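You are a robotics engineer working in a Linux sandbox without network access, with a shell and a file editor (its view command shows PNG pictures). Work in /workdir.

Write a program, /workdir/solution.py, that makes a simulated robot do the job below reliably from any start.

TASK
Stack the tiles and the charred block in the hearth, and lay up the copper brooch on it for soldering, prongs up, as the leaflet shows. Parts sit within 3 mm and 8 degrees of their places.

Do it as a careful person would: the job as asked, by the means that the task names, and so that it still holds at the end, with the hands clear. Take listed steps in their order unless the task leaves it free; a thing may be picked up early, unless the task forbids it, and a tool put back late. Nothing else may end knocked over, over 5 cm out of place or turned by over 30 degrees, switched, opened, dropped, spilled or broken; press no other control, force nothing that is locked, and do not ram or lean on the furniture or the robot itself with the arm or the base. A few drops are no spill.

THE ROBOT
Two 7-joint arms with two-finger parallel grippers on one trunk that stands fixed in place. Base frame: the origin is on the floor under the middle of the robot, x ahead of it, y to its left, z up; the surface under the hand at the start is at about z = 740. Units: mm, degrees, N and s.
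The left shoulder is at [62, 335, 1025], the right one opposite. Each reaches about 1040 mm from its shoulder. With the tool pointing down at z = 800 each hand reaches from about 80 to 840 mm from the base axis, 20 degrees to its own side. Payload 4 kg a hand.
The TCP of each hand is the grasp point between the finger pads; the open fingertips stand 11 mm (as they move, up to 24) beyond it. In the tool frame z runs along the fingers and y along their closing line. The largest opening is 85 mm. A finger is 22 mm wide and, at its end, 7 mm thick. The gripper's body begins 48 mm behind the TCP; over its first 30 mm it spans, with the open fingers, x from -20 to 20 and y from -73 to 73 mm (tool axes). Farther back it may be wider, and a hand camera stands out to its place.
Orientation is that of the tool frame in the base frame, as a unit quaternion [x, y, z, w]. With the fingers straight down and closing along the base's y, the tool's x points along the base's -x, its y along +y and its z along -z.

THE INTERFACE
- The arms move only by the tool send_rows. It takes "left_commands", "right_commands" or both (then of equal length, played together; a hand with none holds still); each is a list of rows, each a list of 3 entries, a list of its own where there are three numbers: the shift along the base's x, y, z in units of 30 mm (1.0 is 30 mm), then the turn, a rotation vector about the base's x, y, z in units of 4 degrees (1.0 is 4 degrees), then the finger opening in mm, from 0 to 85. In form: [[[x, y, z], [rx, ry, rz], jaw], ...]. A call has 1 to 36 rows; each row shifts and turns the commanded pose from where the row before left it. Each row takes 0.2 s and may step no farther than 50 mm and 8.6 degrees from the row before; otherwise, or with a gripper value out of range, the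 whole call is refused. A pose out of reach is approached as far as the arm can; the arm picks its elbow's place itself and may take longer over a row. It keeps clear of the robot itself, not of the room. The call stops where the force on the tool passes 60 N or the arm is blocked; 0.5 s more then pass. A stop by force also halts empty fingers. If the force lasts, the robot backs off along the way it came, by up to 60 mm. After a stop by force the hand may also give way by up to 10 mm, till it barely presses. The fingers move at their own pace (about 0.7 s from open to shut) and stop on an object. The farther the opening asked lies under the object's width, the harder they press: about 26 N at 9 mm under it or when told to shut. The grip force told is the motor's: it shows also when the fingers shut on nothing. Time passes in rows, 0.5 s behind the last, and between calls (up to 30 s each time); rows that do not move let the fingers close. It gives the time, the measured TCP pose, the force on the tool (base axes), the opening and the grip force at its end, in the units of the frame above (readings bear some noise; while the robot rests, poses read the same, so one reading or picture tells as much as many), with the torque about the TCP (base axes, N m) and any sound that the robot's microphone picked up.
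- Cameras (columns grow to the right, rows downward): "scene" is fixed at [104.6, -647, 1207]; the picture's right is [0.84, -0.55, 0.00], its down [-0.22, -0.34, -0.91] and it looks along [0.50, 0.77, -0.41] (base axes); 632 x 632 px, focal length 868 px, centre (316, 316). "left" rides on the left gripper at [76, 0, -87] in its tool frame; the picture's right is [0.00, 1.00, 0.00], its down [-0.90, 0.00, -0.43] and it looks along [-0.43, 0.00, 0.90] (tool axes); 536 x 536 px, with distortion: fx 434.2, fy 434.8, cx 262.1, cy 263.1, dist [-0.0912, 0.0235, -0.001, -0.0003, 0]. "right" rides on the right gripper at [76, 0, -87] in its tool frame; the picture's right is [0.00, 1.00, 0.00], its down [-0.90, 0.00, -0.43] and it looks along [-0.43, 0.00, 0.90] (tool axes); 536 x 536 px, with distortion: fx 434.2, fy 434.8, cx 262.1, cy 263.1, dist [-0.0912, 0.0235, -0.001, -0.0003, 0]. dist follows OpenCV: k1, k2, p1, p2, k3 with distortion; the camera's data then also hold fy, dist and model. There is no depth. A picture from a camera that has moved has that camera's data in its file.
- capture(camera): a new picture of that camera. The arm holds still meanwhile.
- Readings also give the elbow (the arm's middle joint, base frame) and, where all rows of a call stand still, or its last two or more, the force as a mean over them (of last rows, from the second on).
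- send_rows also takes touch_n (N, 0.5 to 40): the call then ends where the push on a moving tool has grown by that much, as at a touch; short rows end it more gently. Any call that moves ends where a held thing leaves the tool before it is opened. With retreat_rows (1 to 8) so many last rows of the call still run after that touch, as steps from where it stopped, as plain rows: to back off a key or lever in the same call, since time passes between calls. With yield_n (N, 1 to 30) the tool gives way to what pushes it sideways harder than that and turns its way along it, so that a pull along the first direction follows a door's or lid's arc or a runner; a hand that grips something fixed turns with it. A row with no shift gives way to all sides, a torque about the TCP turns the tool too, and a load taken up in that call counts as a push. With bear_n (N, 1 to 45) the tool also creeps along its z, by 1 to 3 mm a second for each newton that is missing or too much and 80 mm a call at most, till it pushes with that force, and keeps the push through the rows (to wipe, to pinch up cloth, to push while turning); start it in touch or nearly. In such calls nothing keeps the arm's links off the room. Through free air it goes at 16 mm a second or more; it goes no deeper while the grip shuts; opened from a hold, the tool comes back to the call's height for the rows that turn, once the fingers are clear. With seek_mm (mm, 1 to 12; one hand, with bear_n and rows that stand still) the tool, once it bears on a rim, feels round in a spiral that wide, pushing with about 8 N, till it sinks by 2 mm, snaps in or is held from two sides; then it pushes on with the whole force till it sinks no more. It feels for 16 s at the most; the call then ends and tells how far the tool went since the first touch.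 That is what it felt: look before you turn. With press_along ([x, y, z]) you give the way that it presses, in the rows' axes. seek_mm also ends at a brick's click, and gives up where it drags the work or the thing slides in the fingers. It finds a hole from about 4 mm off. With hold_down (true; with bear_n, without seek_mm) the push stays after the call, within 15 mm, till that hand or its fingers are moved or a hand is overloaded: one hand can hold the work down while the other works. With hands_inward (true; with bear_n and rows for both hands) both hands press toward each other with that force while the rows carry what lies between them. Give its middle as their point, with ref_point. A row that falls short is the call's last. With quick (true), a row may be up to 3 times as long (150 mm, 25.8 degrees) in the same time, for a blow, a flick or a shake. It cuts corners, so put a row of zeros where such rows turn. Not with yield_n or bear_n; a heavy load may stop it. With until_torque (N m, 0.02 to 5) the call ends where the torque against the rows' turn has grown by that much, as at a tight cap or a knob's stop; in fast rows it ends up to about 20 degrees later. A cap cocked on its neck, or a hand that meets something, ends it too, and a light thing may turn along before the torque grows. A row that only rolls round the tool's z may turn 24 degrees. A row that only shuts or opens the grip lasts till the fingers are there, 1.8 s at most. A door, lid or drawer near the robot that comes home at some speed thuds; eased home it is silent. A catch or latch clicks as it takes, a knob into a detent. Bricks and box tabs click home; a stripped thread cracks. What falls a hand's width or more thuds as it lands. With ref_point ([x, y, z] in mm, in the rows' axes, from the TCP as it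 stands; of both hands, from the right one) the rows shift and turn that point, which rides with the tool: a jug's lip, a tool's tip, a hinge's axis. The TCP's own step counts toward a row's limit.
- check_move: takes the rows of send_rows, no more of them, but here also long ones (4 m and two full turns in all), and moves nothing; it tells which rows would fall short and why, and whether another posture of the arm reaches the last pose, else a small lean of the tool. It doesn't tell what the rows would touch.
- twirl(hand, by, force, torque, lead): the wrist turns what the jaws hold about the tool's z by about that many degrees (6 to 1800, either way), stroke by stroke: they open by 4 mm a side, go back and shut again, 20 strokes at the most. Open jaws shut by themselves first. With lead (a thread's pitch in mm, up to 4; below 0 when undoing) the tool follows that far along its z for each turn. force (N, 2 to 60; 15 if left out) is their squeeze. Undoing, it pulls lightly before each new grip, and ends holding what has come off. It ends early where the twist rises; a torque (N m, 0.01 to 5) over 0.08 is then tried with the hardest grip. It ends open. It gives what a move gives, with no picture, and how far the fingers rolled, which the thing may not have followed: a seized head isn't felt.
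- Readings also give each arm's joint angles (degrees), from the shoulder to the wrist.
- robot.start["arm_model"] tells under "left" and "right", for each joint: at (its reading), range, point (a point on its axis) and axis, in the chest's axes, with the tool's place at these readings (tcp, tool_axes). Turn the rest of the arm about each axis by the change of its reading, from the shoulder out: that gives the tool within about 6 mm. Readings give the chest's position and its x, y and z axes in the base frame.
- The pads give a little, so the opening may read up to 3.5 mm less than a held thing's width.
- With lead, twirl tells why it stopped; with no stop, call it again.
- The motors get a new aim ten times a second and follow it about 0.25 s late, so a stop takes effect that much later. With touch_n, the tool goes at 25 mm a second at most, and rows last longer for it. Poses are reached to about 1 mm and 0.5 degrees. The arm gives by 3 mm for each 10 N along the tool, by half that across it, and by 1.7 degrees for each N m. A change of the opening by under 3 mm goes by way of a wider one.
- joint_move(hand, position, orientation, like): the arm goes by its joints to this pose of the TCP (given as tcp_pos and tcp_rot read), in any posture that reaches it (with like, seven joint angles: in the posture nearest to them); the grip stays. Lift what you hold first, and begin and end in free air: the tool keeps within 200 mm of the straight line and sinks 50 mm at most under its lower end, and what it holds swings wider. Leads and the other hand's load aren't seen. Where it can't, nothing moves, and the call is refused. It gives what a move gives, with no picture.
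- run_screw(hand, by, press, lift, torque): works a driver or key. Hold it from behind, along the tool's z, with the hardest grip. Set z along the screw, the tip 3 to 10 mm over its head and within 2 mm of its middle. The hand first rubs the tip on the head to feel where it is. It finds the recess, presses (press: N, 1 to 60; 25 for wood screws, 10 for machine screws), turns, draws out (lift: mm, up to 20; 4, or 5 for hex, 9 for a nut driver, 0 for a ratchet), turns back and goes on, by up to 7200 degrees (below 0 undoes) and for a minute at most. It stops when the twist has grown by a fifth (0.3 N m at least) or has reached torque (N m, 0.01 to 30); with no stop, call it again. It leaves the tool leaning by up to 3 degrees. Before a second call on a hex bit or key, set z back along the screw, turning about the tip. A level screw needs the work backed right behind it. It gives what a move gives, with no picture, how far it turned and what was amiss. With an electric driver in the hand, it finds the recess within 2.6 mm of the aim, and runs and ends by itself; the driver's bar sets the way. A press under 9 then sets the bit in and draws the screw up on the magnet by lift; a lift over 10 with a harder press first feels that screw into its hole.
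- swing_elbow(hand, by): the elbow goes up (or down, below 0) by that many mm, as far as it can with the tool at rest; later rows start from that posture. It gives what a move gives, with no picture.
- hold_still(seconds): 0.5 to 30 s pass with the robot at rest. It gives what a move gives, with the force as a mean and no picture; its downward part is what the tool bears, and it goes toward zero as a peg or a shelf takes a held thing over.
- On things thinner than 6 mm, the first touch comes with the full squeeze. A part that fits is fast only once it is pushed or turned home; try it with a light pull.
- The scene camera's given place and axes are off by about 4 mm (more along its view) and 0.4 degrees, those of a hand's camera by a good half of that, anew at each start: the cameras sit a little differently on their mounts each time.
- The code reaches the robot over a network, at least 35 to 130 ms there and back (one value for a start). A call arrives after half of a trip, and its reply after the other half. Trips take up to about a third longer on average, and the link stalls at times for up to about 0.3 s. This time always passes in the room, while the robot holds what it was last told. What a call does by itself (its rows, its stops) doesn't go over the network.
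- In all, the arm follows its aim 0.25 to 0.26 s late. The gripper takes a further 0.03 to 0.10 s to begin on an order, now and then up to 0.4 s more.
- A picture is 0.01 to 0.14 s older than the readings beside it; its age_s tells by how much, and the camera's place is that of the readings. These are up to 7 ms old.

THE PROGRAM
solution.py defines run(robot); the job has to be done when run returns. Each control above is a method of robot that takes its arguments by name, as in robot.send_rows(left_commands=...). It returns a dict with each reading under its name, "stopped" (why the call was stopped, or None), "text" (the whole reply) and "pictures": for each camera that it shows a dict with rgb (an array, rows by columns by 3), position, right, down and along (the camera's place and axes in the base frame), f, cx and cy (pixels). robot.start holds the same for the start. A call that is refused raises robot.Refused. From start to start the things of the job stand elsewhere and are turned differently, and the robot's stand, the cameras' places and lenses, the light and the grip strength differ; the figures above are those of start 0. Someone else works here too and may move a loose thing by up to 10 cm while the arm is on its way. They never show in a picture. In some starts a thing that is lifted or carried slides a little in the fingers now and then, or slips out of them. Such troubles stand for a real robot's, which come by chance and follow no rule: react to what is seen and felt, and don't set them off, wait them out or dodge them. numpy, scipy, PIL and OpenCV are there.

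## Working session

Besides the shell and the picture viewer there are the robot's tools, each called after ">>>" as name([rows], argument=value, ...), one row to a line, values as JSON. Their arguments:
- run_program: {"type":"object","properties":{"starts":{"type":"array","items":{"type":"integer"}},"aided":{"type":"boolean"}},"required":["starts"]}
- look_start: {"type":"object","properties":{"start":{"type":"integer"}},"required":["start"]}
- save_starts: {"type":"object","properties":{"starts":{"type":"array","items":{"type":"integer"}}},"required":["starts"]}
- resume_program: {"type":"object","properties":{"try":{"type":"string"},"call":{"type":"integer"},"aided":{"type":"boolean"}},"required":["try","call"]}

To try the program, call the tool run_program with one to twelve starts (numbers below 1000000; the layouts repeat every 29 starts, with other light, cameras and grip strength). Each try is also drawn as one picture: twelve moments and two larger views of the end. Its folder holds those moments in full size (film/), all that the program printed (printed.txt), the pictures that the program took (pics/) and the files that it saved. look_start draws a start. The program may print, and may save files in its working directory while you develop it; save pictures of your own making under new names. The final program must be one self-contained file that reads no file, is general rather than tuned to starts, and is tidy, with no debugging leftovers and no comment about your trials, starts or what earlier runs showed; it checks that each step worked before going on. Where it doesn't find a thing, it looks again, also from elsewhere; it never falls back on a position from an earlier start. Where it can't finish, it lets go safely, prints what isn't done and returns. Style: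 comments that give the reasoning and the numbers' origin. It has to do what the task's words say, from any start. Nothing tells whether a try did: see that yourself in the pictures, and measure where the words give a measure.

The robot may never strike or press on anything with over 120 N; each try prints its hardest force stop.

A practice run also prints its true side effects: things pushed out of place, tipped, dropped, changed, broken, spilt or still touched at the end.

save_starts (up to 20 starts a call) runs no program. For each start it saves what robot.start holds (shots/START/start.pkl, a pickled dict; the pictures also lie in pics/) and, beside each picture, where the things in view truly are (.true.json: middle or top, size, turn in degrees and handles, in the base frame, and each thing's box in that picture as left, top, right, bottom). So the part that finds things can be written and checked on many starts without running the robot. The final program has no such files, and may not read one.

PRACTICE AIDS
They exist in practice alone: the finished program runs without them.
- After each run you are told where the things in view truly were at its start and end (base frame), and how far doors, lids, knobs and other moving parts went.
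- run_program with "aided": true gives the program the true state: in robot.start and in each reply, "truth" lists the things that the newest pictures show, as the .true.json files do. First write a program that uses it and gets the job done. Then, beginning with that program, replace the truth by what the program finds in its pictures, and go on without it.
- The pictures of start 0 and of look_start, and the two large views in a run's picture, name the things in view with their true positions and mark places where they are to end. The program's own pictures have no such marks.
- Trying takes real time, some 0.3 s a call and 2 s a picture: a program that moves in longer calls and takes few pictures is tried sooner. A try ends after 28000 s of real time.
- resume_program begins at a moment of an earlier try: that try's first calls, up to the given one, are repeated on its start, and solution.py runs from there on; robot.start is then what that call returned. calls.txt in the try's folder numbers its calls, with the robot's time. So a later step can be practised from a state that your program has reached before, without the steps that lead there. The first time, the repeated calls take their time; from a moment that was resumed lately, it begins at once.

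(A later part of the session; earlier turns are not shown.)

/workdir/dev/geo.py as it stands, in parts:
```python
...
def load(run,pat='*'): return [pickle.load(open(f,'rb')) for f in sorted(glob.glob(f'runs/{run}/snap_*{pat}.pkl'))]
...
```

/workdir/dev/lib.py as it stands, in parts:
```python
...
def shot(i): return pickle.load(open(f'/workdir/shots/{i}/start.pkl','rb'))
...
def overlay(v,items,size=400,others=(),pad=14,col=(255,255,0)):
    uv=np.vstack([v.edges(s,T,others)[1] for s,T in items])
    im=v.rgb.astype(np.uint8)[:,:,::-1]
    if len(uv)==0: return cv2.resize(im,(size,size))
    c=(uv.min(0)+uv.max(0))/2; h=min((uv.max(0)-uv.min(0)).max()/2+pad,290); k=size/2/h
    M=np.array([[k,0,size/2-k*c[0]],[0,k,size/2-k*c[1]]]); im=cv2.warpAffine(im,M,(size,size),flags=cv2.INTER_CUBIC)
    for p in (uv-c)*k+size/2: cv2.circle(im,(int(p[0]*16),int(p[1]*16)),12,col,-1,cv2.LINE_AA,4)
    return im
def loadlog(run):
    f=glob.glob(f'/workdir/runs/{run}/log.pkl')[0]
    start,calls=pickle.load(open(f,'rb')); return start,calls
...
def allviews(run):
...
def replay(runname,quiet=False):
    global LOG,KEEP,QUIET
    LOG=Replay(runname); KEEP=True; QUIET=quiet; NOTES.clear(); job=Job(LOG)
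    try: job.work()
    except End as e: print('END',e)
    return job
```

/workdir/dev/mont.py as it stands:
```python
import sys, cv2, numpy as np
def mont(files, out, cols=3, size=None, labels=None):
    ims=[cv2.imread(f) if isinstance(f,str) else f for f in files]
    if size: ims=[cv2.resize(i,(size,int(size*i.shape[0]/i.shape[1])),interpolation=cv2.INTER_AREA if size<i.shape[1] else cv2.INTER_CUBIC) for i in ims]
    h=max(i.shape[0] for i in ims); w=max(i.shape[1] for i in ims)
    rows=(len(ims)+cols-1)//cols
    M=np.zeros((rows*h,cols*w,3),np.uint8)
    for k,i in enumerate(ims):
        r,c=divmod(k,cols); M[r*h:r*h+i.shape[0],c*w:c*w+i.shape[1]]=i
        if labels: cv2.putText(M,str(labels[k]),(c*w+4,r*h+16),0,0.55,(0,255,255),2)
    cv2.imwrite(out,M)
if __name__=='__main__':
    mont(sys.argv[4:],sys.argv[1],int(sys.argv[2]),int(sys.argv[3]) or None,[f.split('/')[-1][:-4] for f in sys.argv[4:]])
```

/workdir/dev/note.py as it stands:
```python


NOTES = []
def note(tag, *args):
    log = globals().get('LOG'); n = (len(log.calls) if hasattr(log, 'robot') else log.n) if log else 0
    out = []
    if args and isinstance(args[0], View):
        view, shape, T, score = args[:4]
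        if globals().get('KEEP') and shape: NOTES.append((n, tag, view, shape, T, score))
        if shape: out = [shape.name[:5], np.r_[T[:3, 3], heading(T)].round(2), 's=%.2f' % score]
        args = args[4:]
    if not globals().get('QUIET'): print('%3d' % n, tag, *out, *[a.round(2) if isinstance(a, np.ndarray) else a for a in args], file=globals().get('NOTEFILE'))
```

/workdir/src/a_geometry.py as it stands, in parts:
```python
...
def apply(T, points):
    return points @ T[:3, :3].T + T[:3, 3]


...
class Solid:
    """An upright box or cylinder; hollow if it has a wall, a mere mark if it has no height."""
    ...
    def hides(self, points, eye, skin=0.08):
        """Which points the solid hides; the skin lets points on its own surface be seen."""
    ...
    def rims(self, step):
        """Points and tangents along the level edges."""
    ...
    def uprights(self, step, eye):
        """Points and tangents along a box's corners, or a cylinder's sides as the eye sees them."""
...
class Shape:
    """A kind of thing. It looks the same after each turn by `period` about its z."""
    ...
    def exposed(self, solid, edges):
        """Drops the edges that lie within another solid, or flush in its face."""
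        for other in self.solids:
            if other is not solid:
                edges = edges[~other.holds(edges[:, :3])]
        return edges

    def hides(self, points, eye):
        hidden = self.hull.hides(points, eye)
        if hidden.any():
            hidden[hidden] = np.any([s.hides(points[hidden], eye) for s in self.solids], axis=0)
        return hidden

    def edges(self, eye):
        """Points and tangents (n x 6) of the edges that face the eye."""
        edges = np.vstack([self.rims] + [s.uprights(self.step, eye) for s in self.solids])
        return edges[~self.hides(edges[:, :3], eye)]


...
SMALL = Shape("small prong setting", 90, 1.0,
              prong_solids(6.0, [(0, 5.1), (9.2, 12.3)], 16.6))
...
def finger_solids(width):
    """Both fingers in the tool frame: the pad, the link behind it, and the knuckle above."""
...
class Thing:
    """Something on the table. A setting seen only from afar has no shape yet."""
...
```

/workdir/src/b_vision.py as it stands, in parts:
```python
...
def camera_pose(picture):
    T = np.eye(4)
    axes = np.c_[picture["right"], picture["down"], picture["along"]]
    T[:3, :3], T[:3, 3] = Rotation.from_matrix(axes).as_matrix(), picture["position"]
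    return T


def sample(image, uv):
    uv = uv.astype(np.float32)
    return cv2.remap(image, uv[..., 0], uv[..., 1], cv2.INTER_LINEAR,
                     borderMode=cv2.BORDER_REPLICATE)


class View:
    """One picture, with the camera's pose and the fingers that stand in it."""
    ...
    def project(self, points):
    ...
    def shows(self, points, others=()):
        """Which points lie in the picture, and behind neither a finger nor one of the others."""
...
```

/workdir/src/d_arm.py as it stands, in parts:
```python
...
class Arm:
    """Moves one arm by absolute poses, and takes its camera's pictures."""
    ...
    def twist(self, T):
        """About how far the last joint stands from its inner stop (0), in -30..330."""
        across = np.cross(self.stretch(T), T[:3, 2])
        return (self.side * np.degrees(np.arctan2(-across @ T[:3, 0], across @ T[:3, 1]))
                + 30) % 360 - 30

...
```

View /workdir/start0/pics/000_scene.png

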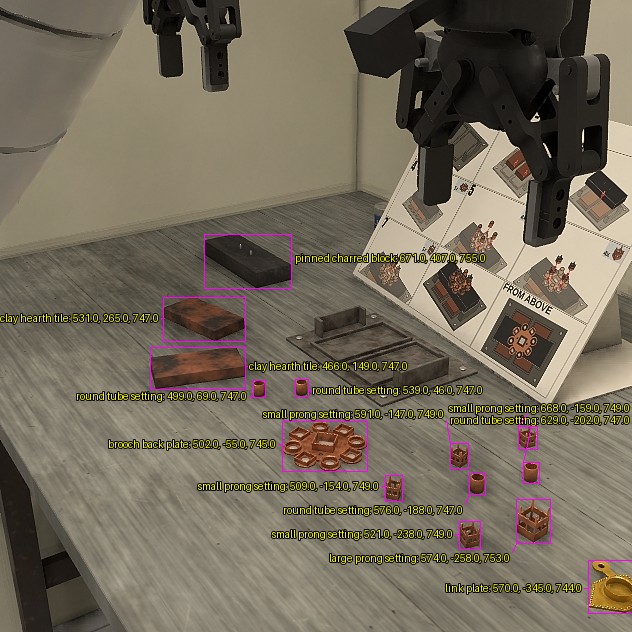

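```bash
cd /workdir && sed -n '151,400p' runs/008_start0/notes.txt | cut -c1-150 | grep -v "remeasure back" | head -130; tail -5 runs/008_start0/calls.txt | cut -c1-200
```

```text
205 closed 11.8 18.7 [0.4, -0.1, 0.2]
206 remeasure tube  [ 666.98 -159.1   740.51  -14.65] s=0.38 [ 0.32  0.24  0.01 -0.06  0.06 -0.  ]
206 SET DOWN [626. -64.]
208 grip tube  [626.54 -63.91 777.62 -14.63] s=0.41 [-0.06 -0.33 -0.18  0.11  3.24 -0.  ] 11.8
210 lowered [-0.71 -0.49  0.52 -0.04  0.   -0.  ] [0.1, 0.4, 1.0] stopped in row 12 (right hand): the forc
212 PICK tube setting left [625.19 -64.29] 30 0 0
216 remeasure tube  [624.66 -64.14 740.5   15.35] s=0.37 [-0.47  0.29 -0.   -0.   -0.    0.  ]
217 at depth [-0.18 -0.03  0.14  0.33  0.22  0.39]
218 closed 11.9 21.9 [0.3, 0.5, 0.7]
219 remeasure tube  [625.59 -63.61 740.51  15.59] s=0.50 [ 1.16  0.34  0.01 -0.01  0.07  0.  ]
219 SEAT tube setting left
221 grip tube  [671.87  40.83 812.42  23.27] s=0.36 [-0.37  0.28 -0.74  0.04 -1.18 -0.  ] 11.9
221 miss [-0.99 -1.72 27.33  0.21 -1.43  0.02]
223 grip tube  [672.22  43.01 791.23  23.32] s=0.43 [-0.45  0.08 -0.88  0.17  1.99 -0.  ] 11.9
223 miss [ 0.27  0.45  5.89 -0.16  2.07  0.13]
225 grip tube  [671.75  42.63 793.28  23.38] s=0.44 [-0.18  0.08 -0.34  0.22  1.72  0.  ] 11.9
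225 miss [-0.17  0.4   7.88  0.28  1.62  0.19]
227 grip tube  [672.18  41.77 791.65  22.87] s=0.44 [-0.09  0.07 -0.16  0.15  0.23 -0.  ] 11.9
227 miss [-0.14 -0.5   6.23  0.1   0.53 -0.29]
229 grip tube  [672.31  42.75 793.35  23.41] s=0.40 [-0.01  0.01 -0.06  0.14  0.58  0.  ] 11.9
229 miss [0.65 0.16 7.96 0.37 0.14 0.25]
231 lowered [0.34 0.52 3.26 0.37 0.14 0.25] [0.4, -0.9, 0.7] stopped in row 9 (left hand): the force 
233 grip tube  [672.1   42.89 791.98  23.45] s=0.44 [ 0.    0.03 -0.05  0.08  0.11 -0.  ] 11.9
233 miss [0.26 0.49 6.57 0.42 0.27 0.31]
235 grip tube  [671.28  42.05 792.5   22.95] s=0.40 [-0.24 -0.   -0.47 -0.05 -1.22 -0.  ] 11.9
235 miss [-0.73 -0.2   7.1  -0.07 -1.22 -0.21]
237 grip tube  [672.03  43.35 794.29  23.39] s=0.39 [ 0.14 -0.04  0.33  0.04  2.09  0.  ] 11.9
237 miss [ 0.46  0.68  8.92 -0.35  2.25  0.23]
239 grip tube  [672.47  41.59 791.5   22.9 ] s=0.36 [-0.19  0.05 -0.4   0.09 -1.68 -0.  ] 11.9
239 miss [ 0.07 -1.13  6.2   0.14 -1.91 -0.26]
241 grip tube  [671.47  42.77 794.23  23.44] s=0.39 [ 0.19 -0.02  0.45  0.02  1.45  0.  ] 11.9
241 miss [-0.28  0.48  8.8   0.09  1.44  0.29]
243 lowered [ 0.59 -0.25  3.15 -0.11 -0.16  0.18] [0.1, -0.5, 0.3] stopped in row 9 (left hand): the force 
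245 grip tube  [672.2   42.12 792.37  23.38] s=0.40 [0.02 0.04 0.06 0.15 0.77 0.  ] 11.9
245 miss [ 0.16 -0.31  7.01 -0.01  0.75  0.23]
247 grip tube  [672.33  42.15 792.86  22.87] s=0.43 [-0.   -0.02 -0.    0.19 -0.35  0.  ] 11.9
247 miss [ 0.19 -0.51  7.52  0.05 -0.34 -0.31]
249 grip tube  [671.47  42.66 792.17  23.37] s=0.44 [ 0.03  0.03  0.03  0.02 -0.2   0.  ] 11.9
249 miss [-0.13  0.38  6.9   0.08 -0.54  0.24]
251 grip tube  [671.86  42.49 792.45  23.37] s=0.43 [-0.03 -0.04 -0.12  0.27  0.71 -0.  ] 11.9
251 miss [0.29 0.   7.56 0.53 0.91 0.24]
252 lowered [-0.1   0.49  2.89 -0.29  0.26 -0.24] [-0.5, -0.6, 1.3] stopped in row 12 (left hand): the force
254 grip tube  [671.85  43.06 792.62  22.84] s=0.45 [ 0.04  0.03  0.04  0.09 -0.41  0.  ] 11.9
254 miss [ 0.17  0.47  7.27 -0.29 -0.13 -0.31]
256 grip tube  [670.93  42.19 791.94  22.85] s=0.45 [ 0.01  0.07  0.09 -0.01 -0.71  0.  ] 11.9
256 miss [-0.87  0.01  6.63 -0.24 -0.82 -0.3 ]
258 grip tube  [672.26  43.08 793.84  23.33] s=0.42 [-0.06 -0.01 -0.08  0.05  1.01 -0.  ] 11.9
258 miss [0.69 0.38 8.42 0.61 0.86 0.19]
260 grip tube  [672.25  42.84 792.17  23.38] s=0.45 [ 0.02  0.05 -0.    0.03 -0.33  0.  ] 11.9
260 miss [ 0.43  0.2   6.84 -0.22 -0.17  0.23]
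262 grip tube  [671.29  41.65 792.43  23.34] s=0.35 [-0.21  0.03 -0.39 -0.09 -1.81  0.  ] 11.9
262 miss [-1.06 -0.48  7.1  -0.26 -1.94  0.21]
264 lowered [ 0.4  -0.4   2.93  0.23 -0.17 -0.31] [-0.1, 0.4, -0.5] stopped in row 13 (left hand): the force
265 SET DOWN [546.  64.]
267 grip tube  [545.11  64.29 778.05  23.38] s=0.47 [ 0.13 -0.27  0.23  0.09  4.25  0.  ] 11.9
269 lowered [ 0.65  0.7  -1.07 -0.03  0.08 -0.09] [0.0, 0.8, 0.8] stopped in row 14 (left hand): the force
292 identify small [547.35  65.8  740.48  22.46] s=0.62 [('tube ', 0.52), ('small', 0.62), ('small', 0.62), ('large', 0.16), ('large', 0.19)]
294 identify small [ 590.71 -145.89  740.49   12.47] s=0.57 [('tube ', 0.55), ('small', 0.57), ('small', 0.57), ('large', 0.18), ('large', 0.16)]
294 identify tube  [ 575.68 -186.52  740.47    0.  ] s=0.90 [('tube ', 0.9), ('small', 0.3), ('small', 0.29), ('large', 0.12), ('large', 0.16)]
294 PICK tube setting left [ 575.68 -186.52] 90 5 0
296 remeasure tube  [ 576.29 -187.4   740.48   90.  ] s=0.86 [-0.87 -0.61  0.01 -0.01  0.   -0.  ]
297 at depth [-0.09  1.15  1.49 -0.17 -0.37  0.09]
298 closed 12.8 23.0 [1.2, -1.2, 0.0]
299 remeasure tube  [ 574.28 -187.34  740.51   90.32] s=0.63 [-0.04  0.95  0.01 -0.09  0.04 -0.  ]
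299 SET DOWN [626. -64.]
301 grip tube  [626.52 -62.94 777.15  90.16] s=0.53 [-0.05  0.01 -0.02 -0.2  -0.06  0.  ] 12.8
303 lowered [-0.78 -0.48  0.06 -0.33  0.09 -0.17] [-0.6, 0.4, 0.9] stopped in row 14 (left hand): the force
305 PICK tube setting left [626.48 -64.78] 0 0 0
308 remeasure tube  [626.46 -65.28 740.51  90.15] s=0.82 [-0.5   0.02  0.01  0.   -0.   -0.  ]
309 at depth [ 0.36  0.9   1.29 -0.08  0.13 -0.08]
310 closed 12.7 20.6 [-0.1, -0.5, -0.6]
311 remeasure tube  [624.57 -64.89 740.52  90.15] s=0.65 [ 0.65  0.95  0.02 -0.12 -0.02 -0.  ]
311 SEAT tube setting left
313 grip tube  [672.73  43.57 813.    23.06] s=0.61 [-0.04 -0.   -0.01 -0.04 -0.59  0.  ] 12.7
313 miss [ 1.22  0.63 27.78  0.11 -0.68 -0.18]
315 grip tube  [670.97  42.28 791.74  23.16] s=0.58 [-0.05  0.13 -0.2  -0.22  0.67  0.  ] 12.7
315 miss [-1.23  0.32  6.24 -0.39  0.37 -0.03]
317 grip tube  [671.78  41.8  792.75  23.12] s=0.56 [-0.02  0.03 -0.11 -0.02  0.27  0.  ] 12.7
317 miss [-0.26 -0.4   7.27  0.37  0.56 -0.04]
319 grip tube  [671.87  42.72 792.9   23.16] s=0.60 [ 0.05 -0.01 -0.01 -0.03 -0.02  0.  ] 12.7
319 miss [ 0.19  0.04  7.63 -0.12  0.16 -0.  ]
320 lowered [-0.09  0.11 -1.26  0.15 -0.24 -0.01] [-0.3, -0.3, 0.0] stopped in row 17 (left hand): the force
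323 remeasure tube  [671.55  42.43 785.27  23.16] s=0.75 [-0.24 -0.07  0.01  0.06  0.02 -0.  ]
325 identify small [ 505.2  -152.58  740.48   36.95] s=0.44 [('tube ', 0.38), ('small', 0.44), ('small', 0.29), ('large', 0.17), ('large', 0.17)]
327 identify tube  [ 627.75 -200.73  740.47    0.  ] s=0.80 [('tube ', 0.8), ('small', 0.26), ('small', 0.25), ('large', 0.06), ('large', 0.07)]
327 PICK tube setting right [ 627.75 -200.73] 345 0 0
330 remeasure tube  [ 629.16 -202.01  740.48  -15.  ] s=0.82 [ 1.69 -0.87  0.01  0.   -0.01 -0.  ]
331 at depth [-0.08 -0.1   0.81 -0.42  0.02 -0.34]
332 closed 12.8 20.7 [-0.2, 0.6, -0.3]
333 remeasure tube  [ 629.25 -201.53  740.48  -14.65] s=0.68 [-0.19  0.15 -0.02  0.09 -0.02  0.  ]
333 SET DOWN [626. -64.]
335 grip tube  [625.86 -65.8  777.11 -14.71] s=0.64 [ 0.15 -0.29  0.15 -0.07 -0.42  0.  ] 12.8
337 lowered [0.65 0.13 0.11 0.12 0.17 0.06] [-0.6, -0.3, -0.5] stopped in row 14 (right hand): the forc
339 PICK tube setting left [626.67 -64.04] 30 0 0
343 remeasure tube  [625.88 -62.75 740.5   15.4 ] s=0.82 [-0.42  1.45  0.01 -0.01 -0.01 -0.  ]
344 at depth [-0.62  1.56  0.26  0.24  0.05  0.4 ]
345 closed 12.6 20.7 [-0.3, -0.2, 0.3]
346 remeasure tube  [625.17 -60.34 740.48  15.08] s=0.61 [-0.63  1.08 -0.02 -0.11 -0.04  0.  ]
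346 SEAT tube setting left
348 grip tube  [646.83  98.01 813.41  23.18] s=0.58 [ 0.02 -0.05  0.06 -0.29  0.03  0.  ] 12.6
348 miss [-1.17 -1.58 28.33  0.04  0.1   0.2 ]
350 grip tube  [648.02  99.96 790.97  23.19] s=0.61 [-0.05 -0.01 -0.05 -0.19 -0.02 -0.  ] 12.6
350 miss [ 0.66 -0.19  5.64 -0.07  0.1   0.18]
352 grip tube  [647.19 100.47 793.69  22.69] s=0.59 [-0.03 -0.02 -0.03 -0.21  0.25  0.  ] 12.6
352 miss [ 0.21  0.5   8.33 -0.34  0.31 -0.33]
354 grip tube  [647.5   99.92 791.4   23.2 ] s=0.61 [-0.02 -0.01 -0.01 -0.1   0.06 -0.  ] 12.6
354 miss [ 0.1   0.2   5.88 -0.12 -0.01  0.16]
355 lowered [ 0.13 -0.66 -0.43 -0.12 -0.01  0.16] [0.1, 0.3, -0.5] stopped in row 14 (left hand): the force
358 remeasure tube  [647.27  99.34 785.55  23.03] s=0.74 [-0.36 -0.21  0.03  0.07 -0.   -0.  ]
358 PICK small prong setting left [547.35  65.8 ] 0 0 0
361 remeasure small [547.35  65.6  740.45  23.11] s=0.57 [-0.08 -0.19 -0.02 -0.   -0.01  0.65]
362 at depth [ 0.34 -0.18 -0.78  0.2   0.28 -0.26]
363 closed 12.1 20.3 [-0.4, 0.1, -0.1]
364 remeasure small [547.58  66.73 740.49  22.48] s=0.52 [ 0.77  1.3  -0.01  0.11 -0.05 -0.82]
364 SEAT small prong setting left
366 grip small [632.2   82.47 813.69  68.51] s=0.47 [ 0.38 -0.08  0.5  -0.31 -0.64  0.87] 12.1
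366 miss [ 1.23 -1.3  28.31  0.08 -0.46  0.49]
368 grip small [630.66  81.01 792.52  68.72] s=0.43 [ 0.1  -0.01 -0.13 -0.16  0.12  0.22] 12.1
368 miss [-1.01 -0.39  7.16 -0.57  0.27  0.66]
370 grip small [630.54  83.28 792.87  67.79] s=0.46 [ 0.12 -0.03 -0.03 -0.14 -0.46 -0.09] 12.1
370 miss [ 0.89  0.62  7.43  0.03 -0.84 -0.28]
372 grip small [630.4   81.36 792.5   68.4 ] s=0.43 [ 0.05 -0.02 -0.16 -0.1   0.19  0.13] 12.1
372 miss [-0.71 -0.28  7.18  0.09  0.36  0.35]
374 grip small [630.9   82.61 792.24  67.93] s=0.44 [ 0.06  0.02 -0.03 -0.02 -0.18  0.02] 12.1
374 miss [ 0.6  -0.27  7.12 -0.06 -0.34 -0.16]
376 lowered [ 0.64 -0.5  -1.39  0.01  0.17 -0.16] [0.3, -0.2, -0.4] stopped in row 18 (left hand): the force
379 remeasure small [630.88  81.7  785.02  67.19] s=0.47 [-0.26 -0.56 -0.1   0.03 -0.   -0.89]
379 PICK small prong setting left [ 590.71 -145.89] 0 0 0
382 remeasure small [ 591.26 -145.88  740.47   12.63] s=0.57 [ 0.54 -0.12 -0.02 -0.01 -0.01  0.16]
383 at depth [-0.41  0.94 -0.98  0.28  0.12  0.05]
422 601.2 s capture
423 603.8 s send_rows
424 603.8 s capture
425 606.0 s send_rows
426 606.1 s capture
```

```bash
cd /workdir && cat dev/lay.py | head -60; cat shots/0/pics/000_scene.true.json | python -c "
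import json,sys
d=json.load(sys.stdin)
print(d.keys())
for t in d['things']: print(t)
" | cut -c1-220
```

```text
from edge import *; from mont import mont
import json
out=[]
for i in range(29):
    d=pickle.load(open(f'shots/{i}/start.pkl','rb'))
    k=.36; half=(520,330); U,V=np.meshgrid(np.arange(-half[0],half[0],1/k),np.arange(half[1],-half[1],-1/k))
    P=np.stack([680+V,60-U,740+0*U],-1); im=np.zeros(U.shape+(3,),np.uint8)
    for h in('scene','right','left'):
        c=Cam(d['pictures'][h]); m=c.proj(P).astype(np.float32); q=(P-c.t)@c.R
        ok=(m>0).all(-1)&(m<c.rgb.shape[0]-1).all(-1)&(q[...,2]>0)&(np.hypot(q[...,0],q[...,1])<1.5*q[...,2])
        if h!='scene': ok&=cv2.remap(FING,m[...,0],m[...,1],cv2.INTER_NEAREST)==0
        im[ok]=cv2.remap(cv2.GaussianBlur(c.rgb,(0,0),1),m[...,0],m[...,1],cv2.INTER_LINEAR)[ok][:,::-1]
    for y,col in((335,(0,255,0)),(-335,(255,100,0))): cv2.circle(im,(int((60-y+half[0])*k),int((680+half[1]-62)*k)),int(720*k),col,1)
    for t in json.load(open(f'shots/{i}/pics/000_scene.true.json'))['things']:
        if 'link' in t['name'] or 'pend' in t['name']: continue
        cv2.circle(im,(int((60-t['centre'][1]+half[0])*k),int((680+half[1]-t['centre'][0])*k)),4,(0,255,255),1)
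    out.append(im)
mont(out,'view/a.png',5,None,list(range(29)))
dict_keys(['time_s', 'things'])
{'name': 'clay hearth tile', 'centre': [466.0, 149.0, 747.0], 'size': [50.0, 100.0, 15.0], 'yaw': 73.0, 'tilt': 0, 'foot_top_z': [740.0, 755.0], 'box': [150, 347, 245, 389]}
{'name': 'clay hearth tile', 'centre': [531.0, 265.0, 747.0], 'size': [50.0, 100.0, 15.0], 'yaw': -166.0, 'tilt': 0, 'foot_top_z': [740.0, 755.0], 'box': [163, 297, 245, 341]}
{'name': 'pinned charred block', 'centre': [671.0, 407.0, 755.0], 'size': [160.0, 58.0, 31.0], 'yaw': 90.0, 'tilt': 0, 'foot_top_z': [740.0, 771.0], 'box': [204, 234, 291, 288]}
{'name': 'brooch back plate', 'centre': [502.0, -55.0, 745.0], 'size': [78.0, 78.0, 10.0], 'yaw': 42.0, 'tilt': 0, 'foot_top_z': [740.0, 750.0], 'box': [282, 421, 367, 471]}
{'name': 'round tube setting', 'centre': [539.0, 46.0, 747.0], 'size': [13.0, 13.0, 14.0], 'yaw': -105.0, 'tilt': 0, 'foot_top_z': [740.0, 754.0], 'box': [295, 379, 308, 396]}
{'name': 'small prong setting', 'centre': [521.0, -238.0, 749.0], 'size': [12.0, 12.0, 17.0], 'yaw': 74.0, 'tilt': 0, 'foot_top_z': [740.0, 757.0], 'box': [459, 521, 480, 549]}
{'name': 'round tube setting', 'centre': [629.0, -202.0, 747.0], 'size': [13.0, 13.0, 14.0], 'yaw': 156.0, 'tilt': 0, 'foot_top_z': [740.0, 754.0], 'box': [523, 462, 539, 483]}
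{'name': 'small prong setting', 'centre': [668.0, -159.0, 749.0], 'size': [12.0, 12.0, 17.0], 'yaw': 79.0, 'tilt': 0, 'foot_top_z': [740.0, 757.0], 'box': [518, 426, 537, 449]}
{'name': 'round tube setting', 'centre': [499.0, 69.0, 747.0], 'size': [13.0, 13.0, 14.0], 'yaw': -129.0, 'tilt': 0, 'foot_top_z': [740.0, 754.0], 'box': [253, 380, 265, 397]}
{'name': 'small prong setting', 'centre': [509.0, -154.0, 749.0], 'size': [12.0, 12.0, 17.0], 'yaw': -142.0, 'tilt': 0, 'foot_top_z': [740.0, 757.0], 'box': [385, 475, 402, 501]}
{'name': 'round tube setting', 'centre': [576.0, -188.0, 747.0], 'size': [13.0, 13.0, 14.0], 'yaw': -136.0, 'tilt': 0, 'foot_top_z': [740.0, 754.0], 'box': [469, 473, 485, 494]}
{'name': 'small prong setting', 'centre': [591.0, -147.0, 749.0], 'size': [12.0, 12.0, 17.0], 'yaw': 103.0, 'tilt': 0, 'foot_top_z': [740.0, 757.0], 'box': [450, 443, 468, 468]}
{'name': 'large prong setting', 'centre': [574.0, -258.0, 753.0], 'size': [18.0, 18.0, 26.0], 'yaw': 95.0, 'tilt': 0, 'foot_top_z': [740.0, 766.0], 'box': [516, 499, 550, 543]}
{'name': 'link plate', 'centre': [570.0, -345.0, 744.0], 'size': [66.0, 50.0, 8.0], 'yaw': -96.0, 'tilt': 0, 'foot_top_z': [740.0, 748.0], 'box': [588, 560, 632, 613]}
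{'name': 'link plate', 'centre': [655.0, -336.0, 744.0], 'size': [66.0, 50.0, 8.0], 'yaw': -85.0, 'tilt': 0, 'foot_top_z': [740.0, 748.0]}
{'name': 'long pendant plate', 'centre': [612.0, -434.0, 745.0], 'size': [66.0, 86.0, 11.0], 'yaw': -86.0, 'tilt': 0, 'foot_top_z': [740.0, 751.0]}
```

```bash
cd /workdir && cat > /tmp/e.py <<'E'
exec(open('/workdir/dev/lib.py').read())
for run in ['008_start0','007_start1','007_start13']:
    st,calls=loadlog(run); last={}
    print(run)
    for n,(name,kw,d) in enumerate(calls):
        if name!='send_rows': continue
        for h in('left','right'):
            if h+'_commands' in kw:
                e=np.array(d[h+'_elbow'])
                if h not in last or norm(e-last[h])>70:
                    a=Arm.__new__(Arm); a.name=h; a.side=1 if h=='left' else -1; a.reading=d; a.bias=np.eye(4); a.shoulder=np.array([62.0, 335.0 * a.side, 1025.0])
                    print(n,h[0],np.round(d[h+'_tcp_pos']),'el',e.round(),'J',np.round(d[h+'_joint angles']),'tw %.0f'%a.twist(a.tool)); last[h]=e
E
python /tmp/e.py | cut -c1-150 | head -70; python - <<'E'
import pickle
s=pickle.load(open('/workdir/shots/0/start.pkl','rb'))
for j in s['arm_model']['left']['joints'] if 'joints' in s['arm_model']['left'] else [s['arm_model']['left']]: print(j)
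E
```

```text
008_start0
0 l [ 430.  110. 1060.] el [ 182.  302. 1424.] J [ 16.  18. -21.  84.   6.  80. 143.] tw 31
2 l [ 600.  110. 1060.] el [ 326.  260. 1340.] J [ 16.  41. -17.  45.  11.  95. 148.] tw 27
4 l [ 599.  330. 1060.] el [ 282.  357. 1378.] J [ -6.  33. -10.  60.   6.  88. 146.] tw 31
6 l [ 428.  330. 1059.] el [ 123.  346. 1438.] J [-11.   9. -13.  94.   2.  77. 148.] tw 31
9 r [ 429. -109. 1060.] el [ 283. -388. 1374.] J [-12.  34. -75.  82.  33.  88. 119.] tw 32
11 r [ 600. -110. 1059.] el [ 378. -324. 1299.] J [  3.  50. -63.  45.  44. 102. 132.] tw 27
13 r [ 600. -332. 1060.] el [ 320. -464. 1331.] J [-26.  44. -64.  58.  40.  97. 125.] tw 31
15 r [ 429. -330. 1060.] el [ 152. -482. 1410.] J [-55.  26. -80.  93.  26.  83. 123.] tw 31
17 r [609.  72. 914.] el [ 411. -169. 1193.] J [ 26.  67. -55.  29.  49.  95. 131.] tw 37
19 r [592.  68. 804.] el [ 269.  -54. 1263.] J [  54.   55.   -2.   98.  104.   44. -147.] tw 253
21 r [682. -16. 872.] el [ 444. -285. 1191.] J [   8.   68.  -43.   36.   20.   79. -104.] tw 277
23 r [664.  17. 804.] el [ 466. -447. 1046.] J [-14.  88. -83.  65.  51.  52.  53.] tw 99
25 r [ 369. -351.  958.] el [ 206. -618. 1296.] J [ -61.   51. -104.  116.   49.   84.   72.] tw 47
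26 l [610.  55. 915.] el [ 364.  233. 1300.] J [ 19.  49. -18.  57.  14.  76. 131.] tw 42
28 l [670.  74. 833.] el [ 381.  155. 1236.] J [ 29.  60.  20.  48. -18.  74. -29.] tw 219
30 l [634. 171. 865.] el [ 352.  546. 1236.] J [-35.  60. -44.  91. -31.  36. 111.] tw 95
32 l [650. 103. 816.] el [ 362.  198. 1282.] J [ 25.  52.  24.  77. -47.  54. -87.] tw 299
34 l [466. 171. 868.] el [ 226.  174. 1382.] J [ 45.  32.  35. 105. -23.  50. -89.] tw 292
36 l [465. 149. 789.] el [ 298.  217. 1356.] J [ 26.  38.   3. 106.  -2.  36.  -4.] tw 187
41 l [659. 103. 806.] el [ 388.  195. 1251.] J [ 24.  58.   8.  58.  -7.  65. -17.] tw 201
50 l [554. 270. 868.] el [ 303.  278. 1369.] J [ 13.  36.  11.  91.  -8.  53. -15.] tw 202
52 l [530. 265. 789.] el [ 323.  200. 1324.] J [ 28.  44.  31. 101. -31.  44. -84.] tw 292
60 l [ 429.  111. 1059.] el [ 204.  321. 1418.] J [  5.  20. -36.  83.  12.  80. 138.] tw 31
62 l [ 600.  108. 1060.] el [ 341.  279. 1335.] J [ 12.  43. -30.  44.  20.  96. 143.] tw 28
64 l [ 600.  332. 1060.] el [ 290.  390. 1373.] J [-13.  35. -26.  59.  15.  89. 141.] tw 30
66 l [ 429.  328. 1060.] el [ 122.  367. 1442.] J [-25.  10. -30.  94.   5.  77. 144.] tw 31
69 r [ 431. -110. 1060.] el [ 366. -413. 1300.] J [-12.  50. -99.  82.  50. 102. 103.] tw 31
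71 r [ 601. -109. 1060.] el [ 399. -331. 1271.] J [  1.  55. -79.  44.  58. 108. 128.] tw 28
73 r [ 599. -331. 1061.] el [ 342. -494. 1293.] J [-29.  51. -82.  58.  53. 103. 118.] tw 31
75 r [ 430. -331. 1058.] el [ 214. -558. 1347.] J [-53.  41. -98.  93.  41.  93. 105.] tw 31
77 l [552. 184. 868.] el [ 332.  331. 1344.] J [  1.  41. -27.  87.  20.  58. 117.] tw 47
81 l [572. 196. 770.] el [ 376.  298. 1301.] J [  6.  49. -14.  88.  14.  45.  83.] tw 86
84 l [659.  35. 807.] el [ 425.  226. 1206.] J [ 17.  65. -29.  47.  27.  73. 141.] tw 27
95 l [653. 389. 868.] el [ 368.  426. 1297.] J [-17.  50. -23.  66.  19.  67. 129.] tw 40
102 l [662.  72. 817.] el [ 405.  217. 1237.] J [ 19.  60. -10.  52.   9.  69.  63.] tw 113
120 l [501. -48. 805.] el [ 336.  152. 1287.] J [ 34.  51. -13.  74.  12.  56.  56.] tw 116
128 l [661.  69. 842.] el [ 399.  219. 1242.] J [ 19.  59. -12.  50.  10.  73.  62.] tw 114
138 l [539.  52. 805.] el [ 349.  214. 1305.] J [ 23.  48. -12.  81.  11.  52.  52.] tw 120
159 l [689.  83. 845.] el [ 410.  216. 1225.] J [19. 62. -8. 42.  7. 77. 44.] tw 134
174 l [ 591. -141.  805.] el [ 372.   76. 1149.] J [ 40.  73. -10.  24.  10.  84.  46.] tw 132
176 l [ 510. -155.  792.] el [ 334.   78. 1219.] J [ 43.  62. -10.  51.  10.  67.  38.] tw 137
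182 l [ 429.  110. 1060.] el [ 206.  327. 1420.] J [  4.  21. -39.  83.  13.  80. 137.] tw 31
184 l [ 600.  109. 1060.] el [ 345.  282. 1333.] J [ 11.  43. -32.  45.  22.  96. 142.] tw 28
186 l [ 600.  330. 1061.] el [ 296.  393. 1369.] J [-14.  35. -29.  58.  16.  90. 140.] tw 30
188 l [ 429.  330. 1059.] el [ 124.  370. 1440.] J [-27.  11. -32.  94.   6.  77. 144.] tw 31
191 r [ 430. -110. 1060.] el [ 333. -408. 1337.] J [-13.  43. -89.  82.  43.  96. 109.] tw 31
193 r [ 601. -110. 1060.] el [ 395. -330. 1272.] J [  2.  54. -76.  44.  55. 107. 128.] tw 28
195 r [ 599. -329. 1061.] el [ 337. -492. 1294.] J [-28.  50. -80.  59.  51. 102. 119.] tw 30
197 r [ 431. -332. 1059.] el [ 201. -546. 1359.] J [-54.  38. -96.  93.  39.  91. 108.] tw 31
199 r [ 600. -148.  805.] el [ 445. -409. 1187.] J [-10.  68. -68.  76.  63.  76. 107.] tw 34
206 r [626. -64. 810.] el [ 456. -328. 1165.] J [  2.  71. -67.  61.  62.  80. 108.] tw 40
212 r [ 369. -349.  958.] el [ 158. -562. 1361.] J [-64.  38. -93. 116.  40.  72.  86.] tw 47
213 l [624. -64. 803.] el [ 412.  157. 1182.] J [ 27.  69. -29.  38.  28.  77. 120.] tw 51
219 l [671.  40. 845.] el [ 421.  223. 1211.] J [ 17.  64. -28.  41.  26.  79. 121.] tw 49
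265 l [544.  64. 812.] el [ 366.  265. 1304.] J [ 14.  48. -28.  84.  28.  51. 107.] tw 53
273 l [ 429.  111. 1060.] el [ 210.  335. 1418.] J [  1.  22. -44.  83.  15.  81. 135.] tw 32
275 l [ 600.  111. 1060.] el [ 348.  289. 1329.] J [ 10.  44. -36.  45.  25.  97. 141.] tw 28
277 l [ 600.  329. 1060.] el [ 293.  401. 1368.] J [-16.  36. -33.  59.  18.  90. 138.] tw 31
279 l [ 429.  330. 1059.] el [ 124.  377. 1438.] J [-30.  11. -37.  94.   7.  77. 142.] tw 31
282 r [ 429. -109. 1060.] el [ 331. -402. 1340.] J [-13.  42. -88.  82.  42.  94. 110.] tw 32
284 r [ 601. -109. 1059.] el [ 398. -328. 1276.] J [  2.  54. -75.  44.  54. 106. 129.] tw 28
286 r [ 600. -332. 1061.] el [ 336. -484. 1303.] J [-28.  49. -77.  58.  49. 101. 120.] tw 30
288 r [ 430. -329. 1060.] el [ 194. -535. 1364.] J [-54.  37. -94.  93.  37.  90. 109.] tw 31
290 l [555.  65. 806.] el [ 387.  268. 1284.] J [ 12.  53. -32.  78.  30.  58. 115.] tw 44
292 l [ 588. -148.  806.] el [ 375.  109. 1194.] J [ 36.  67. -30.  44.  37.  69. 120.] tw 45
311 l [672.  42. 844.] el [ 427.  227. 1210.] J [ 16.  65. -30.  40.  28.  80. 121.] tw 49
323 l [ 513. -153.  805.] el [ 376.  114. 1202.] J [ 36.  65. -32.  49.  31.  73. 119.] tw 47
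325 l [ 618. -204.  803.] el [ 350.   59. 1157.] J [ 44.  72. -23.  34.  41.  67. 117.] tw 51
327 l [370. 351. 962.] el [ 106.  363. 1443.] J [-29.   8. -27. 116.   4.  57. 130.] tw 47
{'at': [18.54, 21.96, -20.34, 74.09, 7.49, 85.21, 141.86], 'range': [[-175.0, 175.0], [-126.0, 126.0], [-175.0, 175.0], [2.0, 145.0], [-175.0, 175.0], [-117.0, 117.0], [-175.0, 175.0]], 'point': [[60.0, 330.0, -128.4], [61.7, 335.1, 0.0], [138.3, 316.1, 195.1], [209.1, 286.1, 391.1], [368.6, 152.8, 374.6], [451.5, 87.4, 365.8], [451.4, 87.3, 198.3]], 'axis': [[0.0, 0.0, -1.0], [0.318, 0.9481, 0.0], [0.3545, -0.1189, 0.9274], [0.6039, 0.7864, -0.13], [0.7837, -0.6155, -0.083], [0.6177, 0.7865, 0.0], [0.0003, -0.0003, -1.0]], 'slides': [False, False, False, False, False, False, False], 'tcp': [451.5, 87.2, 56.3], 'tool_axes': [[-1.0, 0.0002, -0.0003], [0.0002, 1.0, -0.0003], [0.0003, -0.0003, -1.0]]}
```

```bash
cd /workdir && sed -i "s/n = (len(log.calls) if hasattr(log, 'robot') else log.n) if log else 0/n = (len(log.calls) if 'robot' in vars(log) else log.n) if log else 0/" dev/note.py && cat > /tmp/e.py <<'E'
exec(open('/workdir/dev/lib.py').read())
job=replay('008_start0',True)
keep=[(n,tag,v,s.name,T,sc) for n,tag,v,s,T,sc in NOTES]
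print(len(keep))
# light-weight cache of the views
out=[]
for n,tag,v,s,T,sc in NOTES:
    out.append((n,tag,s.name,T,sc))
pickle.dump(out,open('dev/notes008.pkl','wb'))
acc={}
for n,tag,v,s,T,sc in NOTES:
    if s is not SMALL or tag=='grip': continue
    eye=apply(inv(T),v.T[:3,3])
    for k,so in enumerate(s.solids):
        for kind,e in (('rim',s.exposed(so,so.rims(s.step))),('up',so.uprights(s.step,eye))):
            if not len(e): continue
            e=e[~s.hides(e[:,:3],eye)]; e=e[v.shows(apply(T,e[:,:3]))]
            if not len(e): continue
            uv=v.project(apply(T,e[:,:3])); al=v.project(apply(T,e[:,:3]+.05*e[:,3:]))-uv; nn=al[:,::-1]*(-1,1)/norm(al,axis=1)[:,None]
            d=np.c_[nn[:,0]**2-nn[:,1]**2,2*nn.prod(1)]; a=(sample(v.slant,uv[None])[0]*d).sum(1)
            name=('band%d'%k if k<2 else 'prong' if k%2==0 else 'bar')
            for p,x in zip(e,a):
                inner=k<2 and abs(p[:2]).max()<5.5
                acc.setdefault((name,kind,round(p[2]) if kind=='rim' else (name=='prong' and p[2]>12.3),inner),[]).append(x)
for k,x in sorted(acc.items()): print(k,len(x),round(np.mean(x),2))
ims=[overlay(v,[(s,T)],300) for n,tag,v,s,T,sc in NOTES if s is SMALL][:4]
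ims+=[overlay(v,[(s,T)],300,col=(0,0,0)) if 0 else None for _ in ()]
raw=[]
for n,tag,v,s,T,sc in [x for x in NOTES if x[3] is SMALL][::3][:8]:
    c=v.project(apply(T,np.array([[0,0,8.]])))[0]; h=45*150/norm(T[:3,3]-v.T[:3,3]); k=150/h
    raw.append(cv2.warpAffine(v.rgb.astype(np.uint8)[:,:,::-1],np.array([[k,0,150-k*c[0]],[0,k,150-k*c[1]]]),(300,300),flags=cv2.INTER_CUBIC))
mont(raw,'view/a.png',4,None,None)
E
python /tmp/e.py
```

```text
Looking again, since the left hand was stopped on its way: stopped in row 9 (left hand): the held thing left the tool; the commanded pose is now the measured one.
Looking again, since the fingers shut to 16.8 mm on the tube setting.
Looking again, since the tube setting did not go into its seat.
Looking again, since the left hand was stopped on its way: stopped in row 14 (left hand): the held thing left the tool; the commanded pose is now the measured one.
190
('band0', 'rim', 0, np.False_) 232 0.76
('band0', 'rim', 0, np.True_) 161 0.41
('band0', 'rim', 5, np.False_) 336 0.59
('band0', 'rim', 5, np.True_) 277 0.67
('band0', 'up', False, np.False_) 171 0.41
('band1', 'rim', 9, np.False_) 253 0.44
('band1', 'rim', 9, np.True_) 211 0.56
('band1', 'rim', 12, np.False_) 498 0.74
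('band1', 'rim', 12, np.True_) 388 0.8
('band1', 'up', False, np.False_) 144 0.77
('bar', 'rim', 5, False) 121 0.08
('bar', 'rim', 9, False) 76 0.21
('bar', 'up', False, False) 517 0.18
('prong', 'rim', 5, False) 192 0.07
('prong', 'rim', 17, False) 341 0.53
('prong', 'up', np.False_, False) 451 0.43
('prong', 'up', np.True_, False) 392 0.71
```

View /workdir/view/a.png

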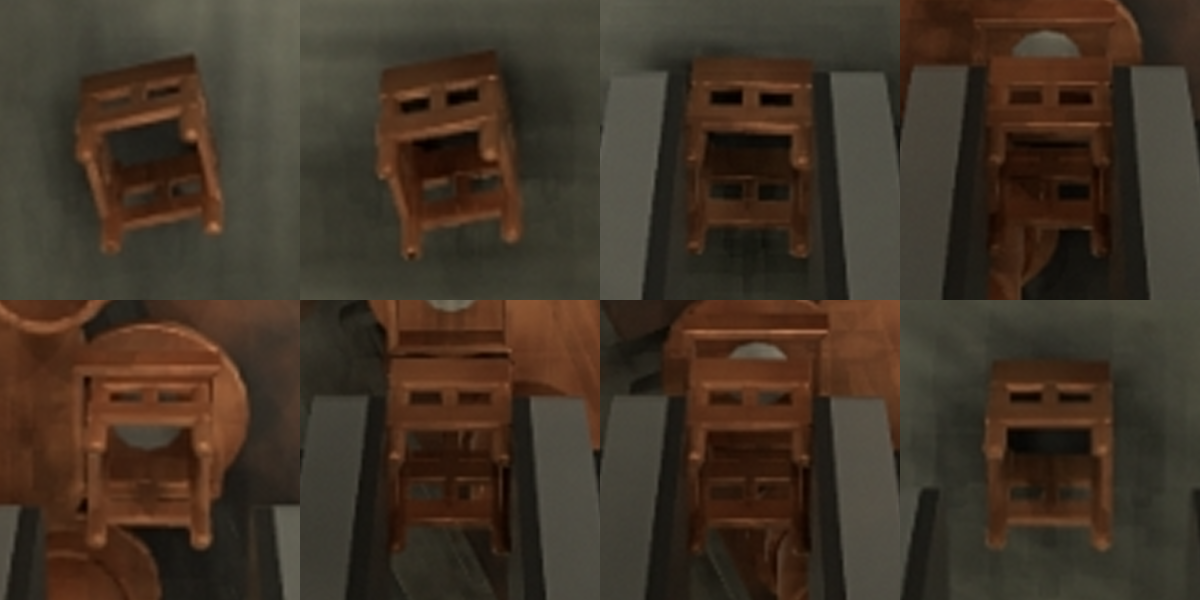

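```bash
cd /workdir && cat > /tmp/e.py <<'E'
exec(open('/workdir/dev/lib.py').read())
vs=allviews('008_start0')
sel=[v for v in vs if v.call in (1,10,141,202,37,155)]
ims=[]
for v in sel:
    w=2*abs(v.fingers.shape.solids[0].frame[1,3])-7
    sh=Shape('f',0,1.0,finger_solids(w)[:4]); T=v.fingers.T
    v.fingers=Thing(Shape('x',0,30,[Solid(1,(-500,-499))]),T)
    uv=v.edges(sh,T,())[1]
    im=cv2.resize(v.rgb.astype(np.uint8)[:,:,::-1],None,fx=2,fy=2,interpolation=cv2.INTER_CUBIC)
    for p in uv*2+.5: cv2.circle(im,(int(p[0]*16),int(p[1]*16)),10,(255,255,0),-1,cv2.LINE_AA,4)
    print(v.call,v.arm,w)
    ims.append(im[560:1072,:] if w>60 else im[560:1072,270:806])
a=np.vstack([ims[0],np.hstack([ims[3],ims[5]])])
cv2.imwrite('view/a.png',a)
E
python /tmp/e.py
```

```text
Traceback (most recent call last):
  File "/tmp/e.py", line 14, in <module>
    a=np.vstack([ims[0],np.hstack([ims[3],ims[5]])])
                 ~~~^^^
IndexError: list index out of range
```

View /workdir/view/a.png

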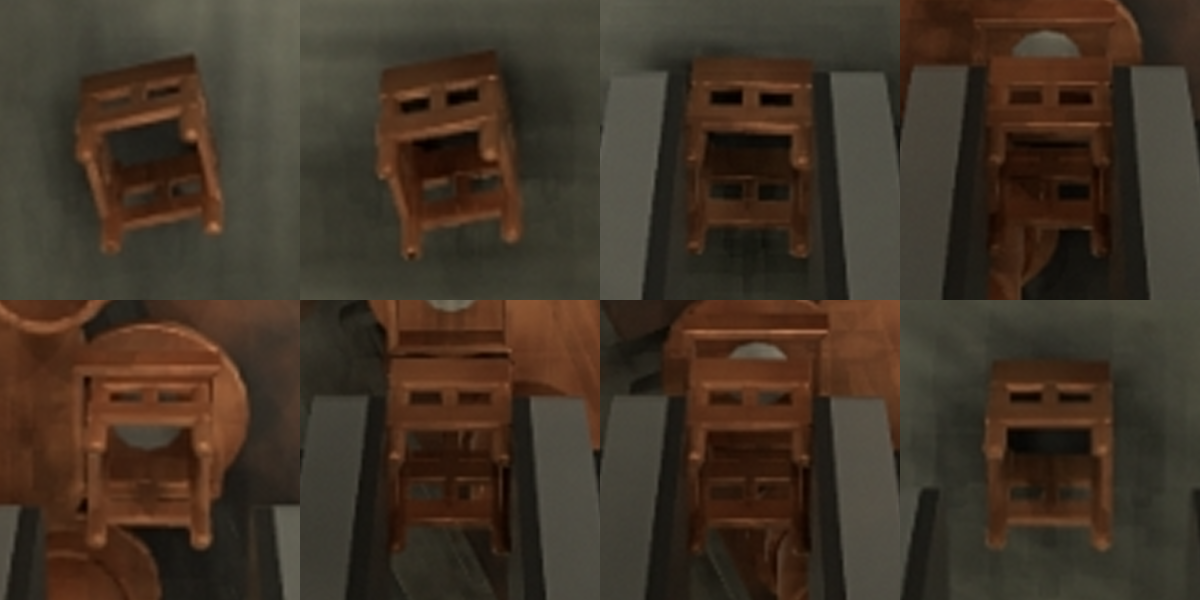

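```bash
cd /workdir && sed -i 's/(1,10,141,202,37,155)/(2,11,142,203,38,156)/; s/ims\[3\],ims\[5\]/ims[3],ims[5]/' /tmp/e.py && python /tmp/e.py
```

```text
2 left 85.0
11 right 85.0
38 left 58.2
142 left 21.3
156 left 22.1
203 right 21.2
```

View /workdir/view/a.png

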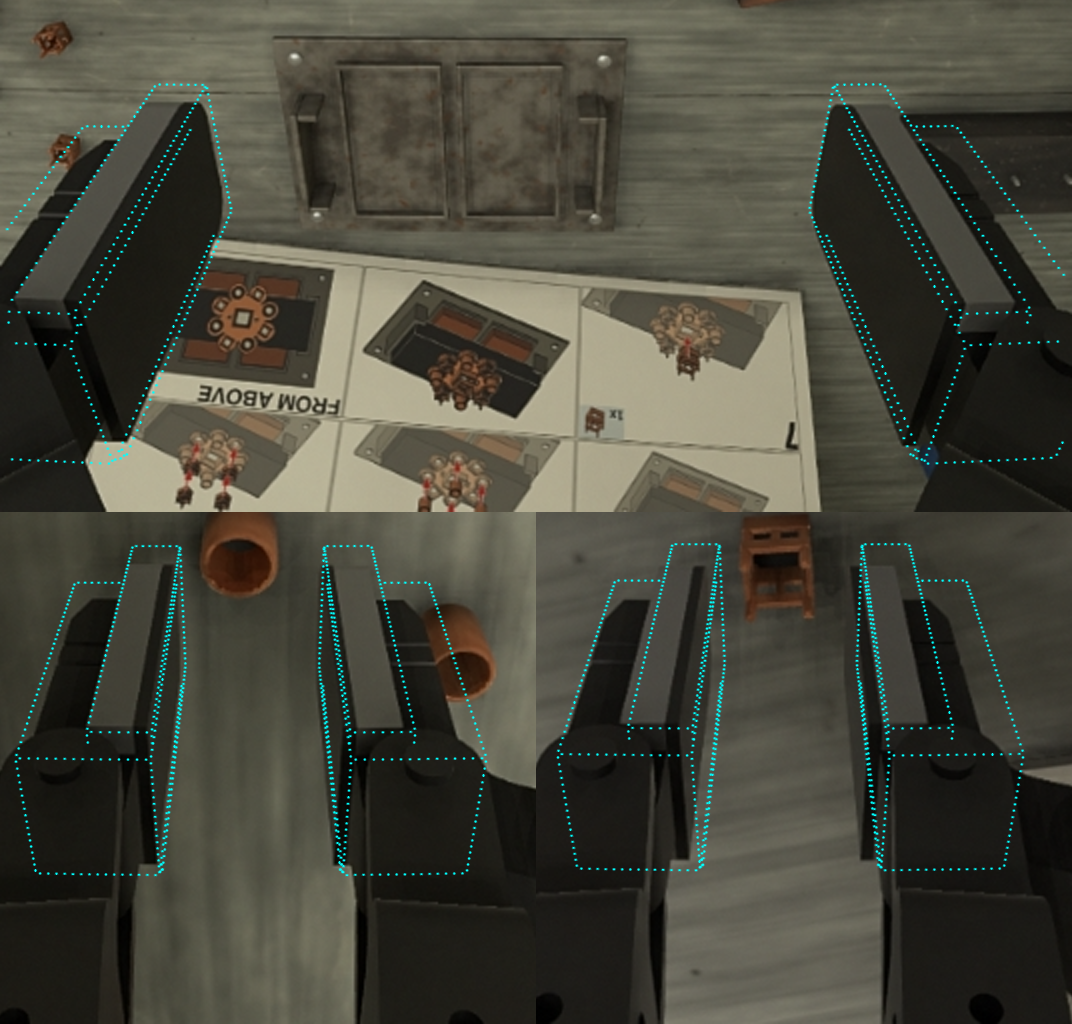

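```bash
cd /workdir && cat > /tmp/e.py <<'E'
exec(open('/workdir/dev/lib.py').read())
NOF=Thing(Shape('x',0,30,[Solid(1,(-500,-499))]),np.eye(4))
def views():
    for i in range(29):
        s=shot(i)
        for h in('left','right'):
            T=np.eye(4); T[:3,:3]=Rotation.from_quat(s[h+'_tcp_rot']).as_matrix(); T[:3,3]=s[h+'_tcp_pos']
            p=s['pictures'][h]
            yield i,h,View(p,inv(T)@camera_pose(p),NOF),s[h+'_width']
vs=list(views())
print(np.std([v.T[:3,3] for _,_,v,_ in vs],0),np.mean([v.T[:3,3] for _,_,v,_ in vs],0),[round(w,1) for *_,w in vs][:10])
i,h,v,w=vs[0]
im=v.rgb.astype(np.uint8)[:,:,::-1]
im=(255*(im/255.)**.6).astype(np.uint8)
cv2.imwrite('view/a.png',np.hstack([cv2.resize(im[315:515,0:130],None,fx=4,fy=4,interpolation=cv2.INTER_CUBIC),cv2.resize(im[315:515,395:525],None,fx=4,fy=4,interpolation=cv2.INTER_CUBIC)]))
E
python /tmp/e.py
```

```text
[0.49 0.45 0.45] [ 75.7    0.04 -87.49] [85.2, 85.2, 85.0, 85.2, 84.9, 85.3, 84.8, 85.1, 85.3, 85.0]
```

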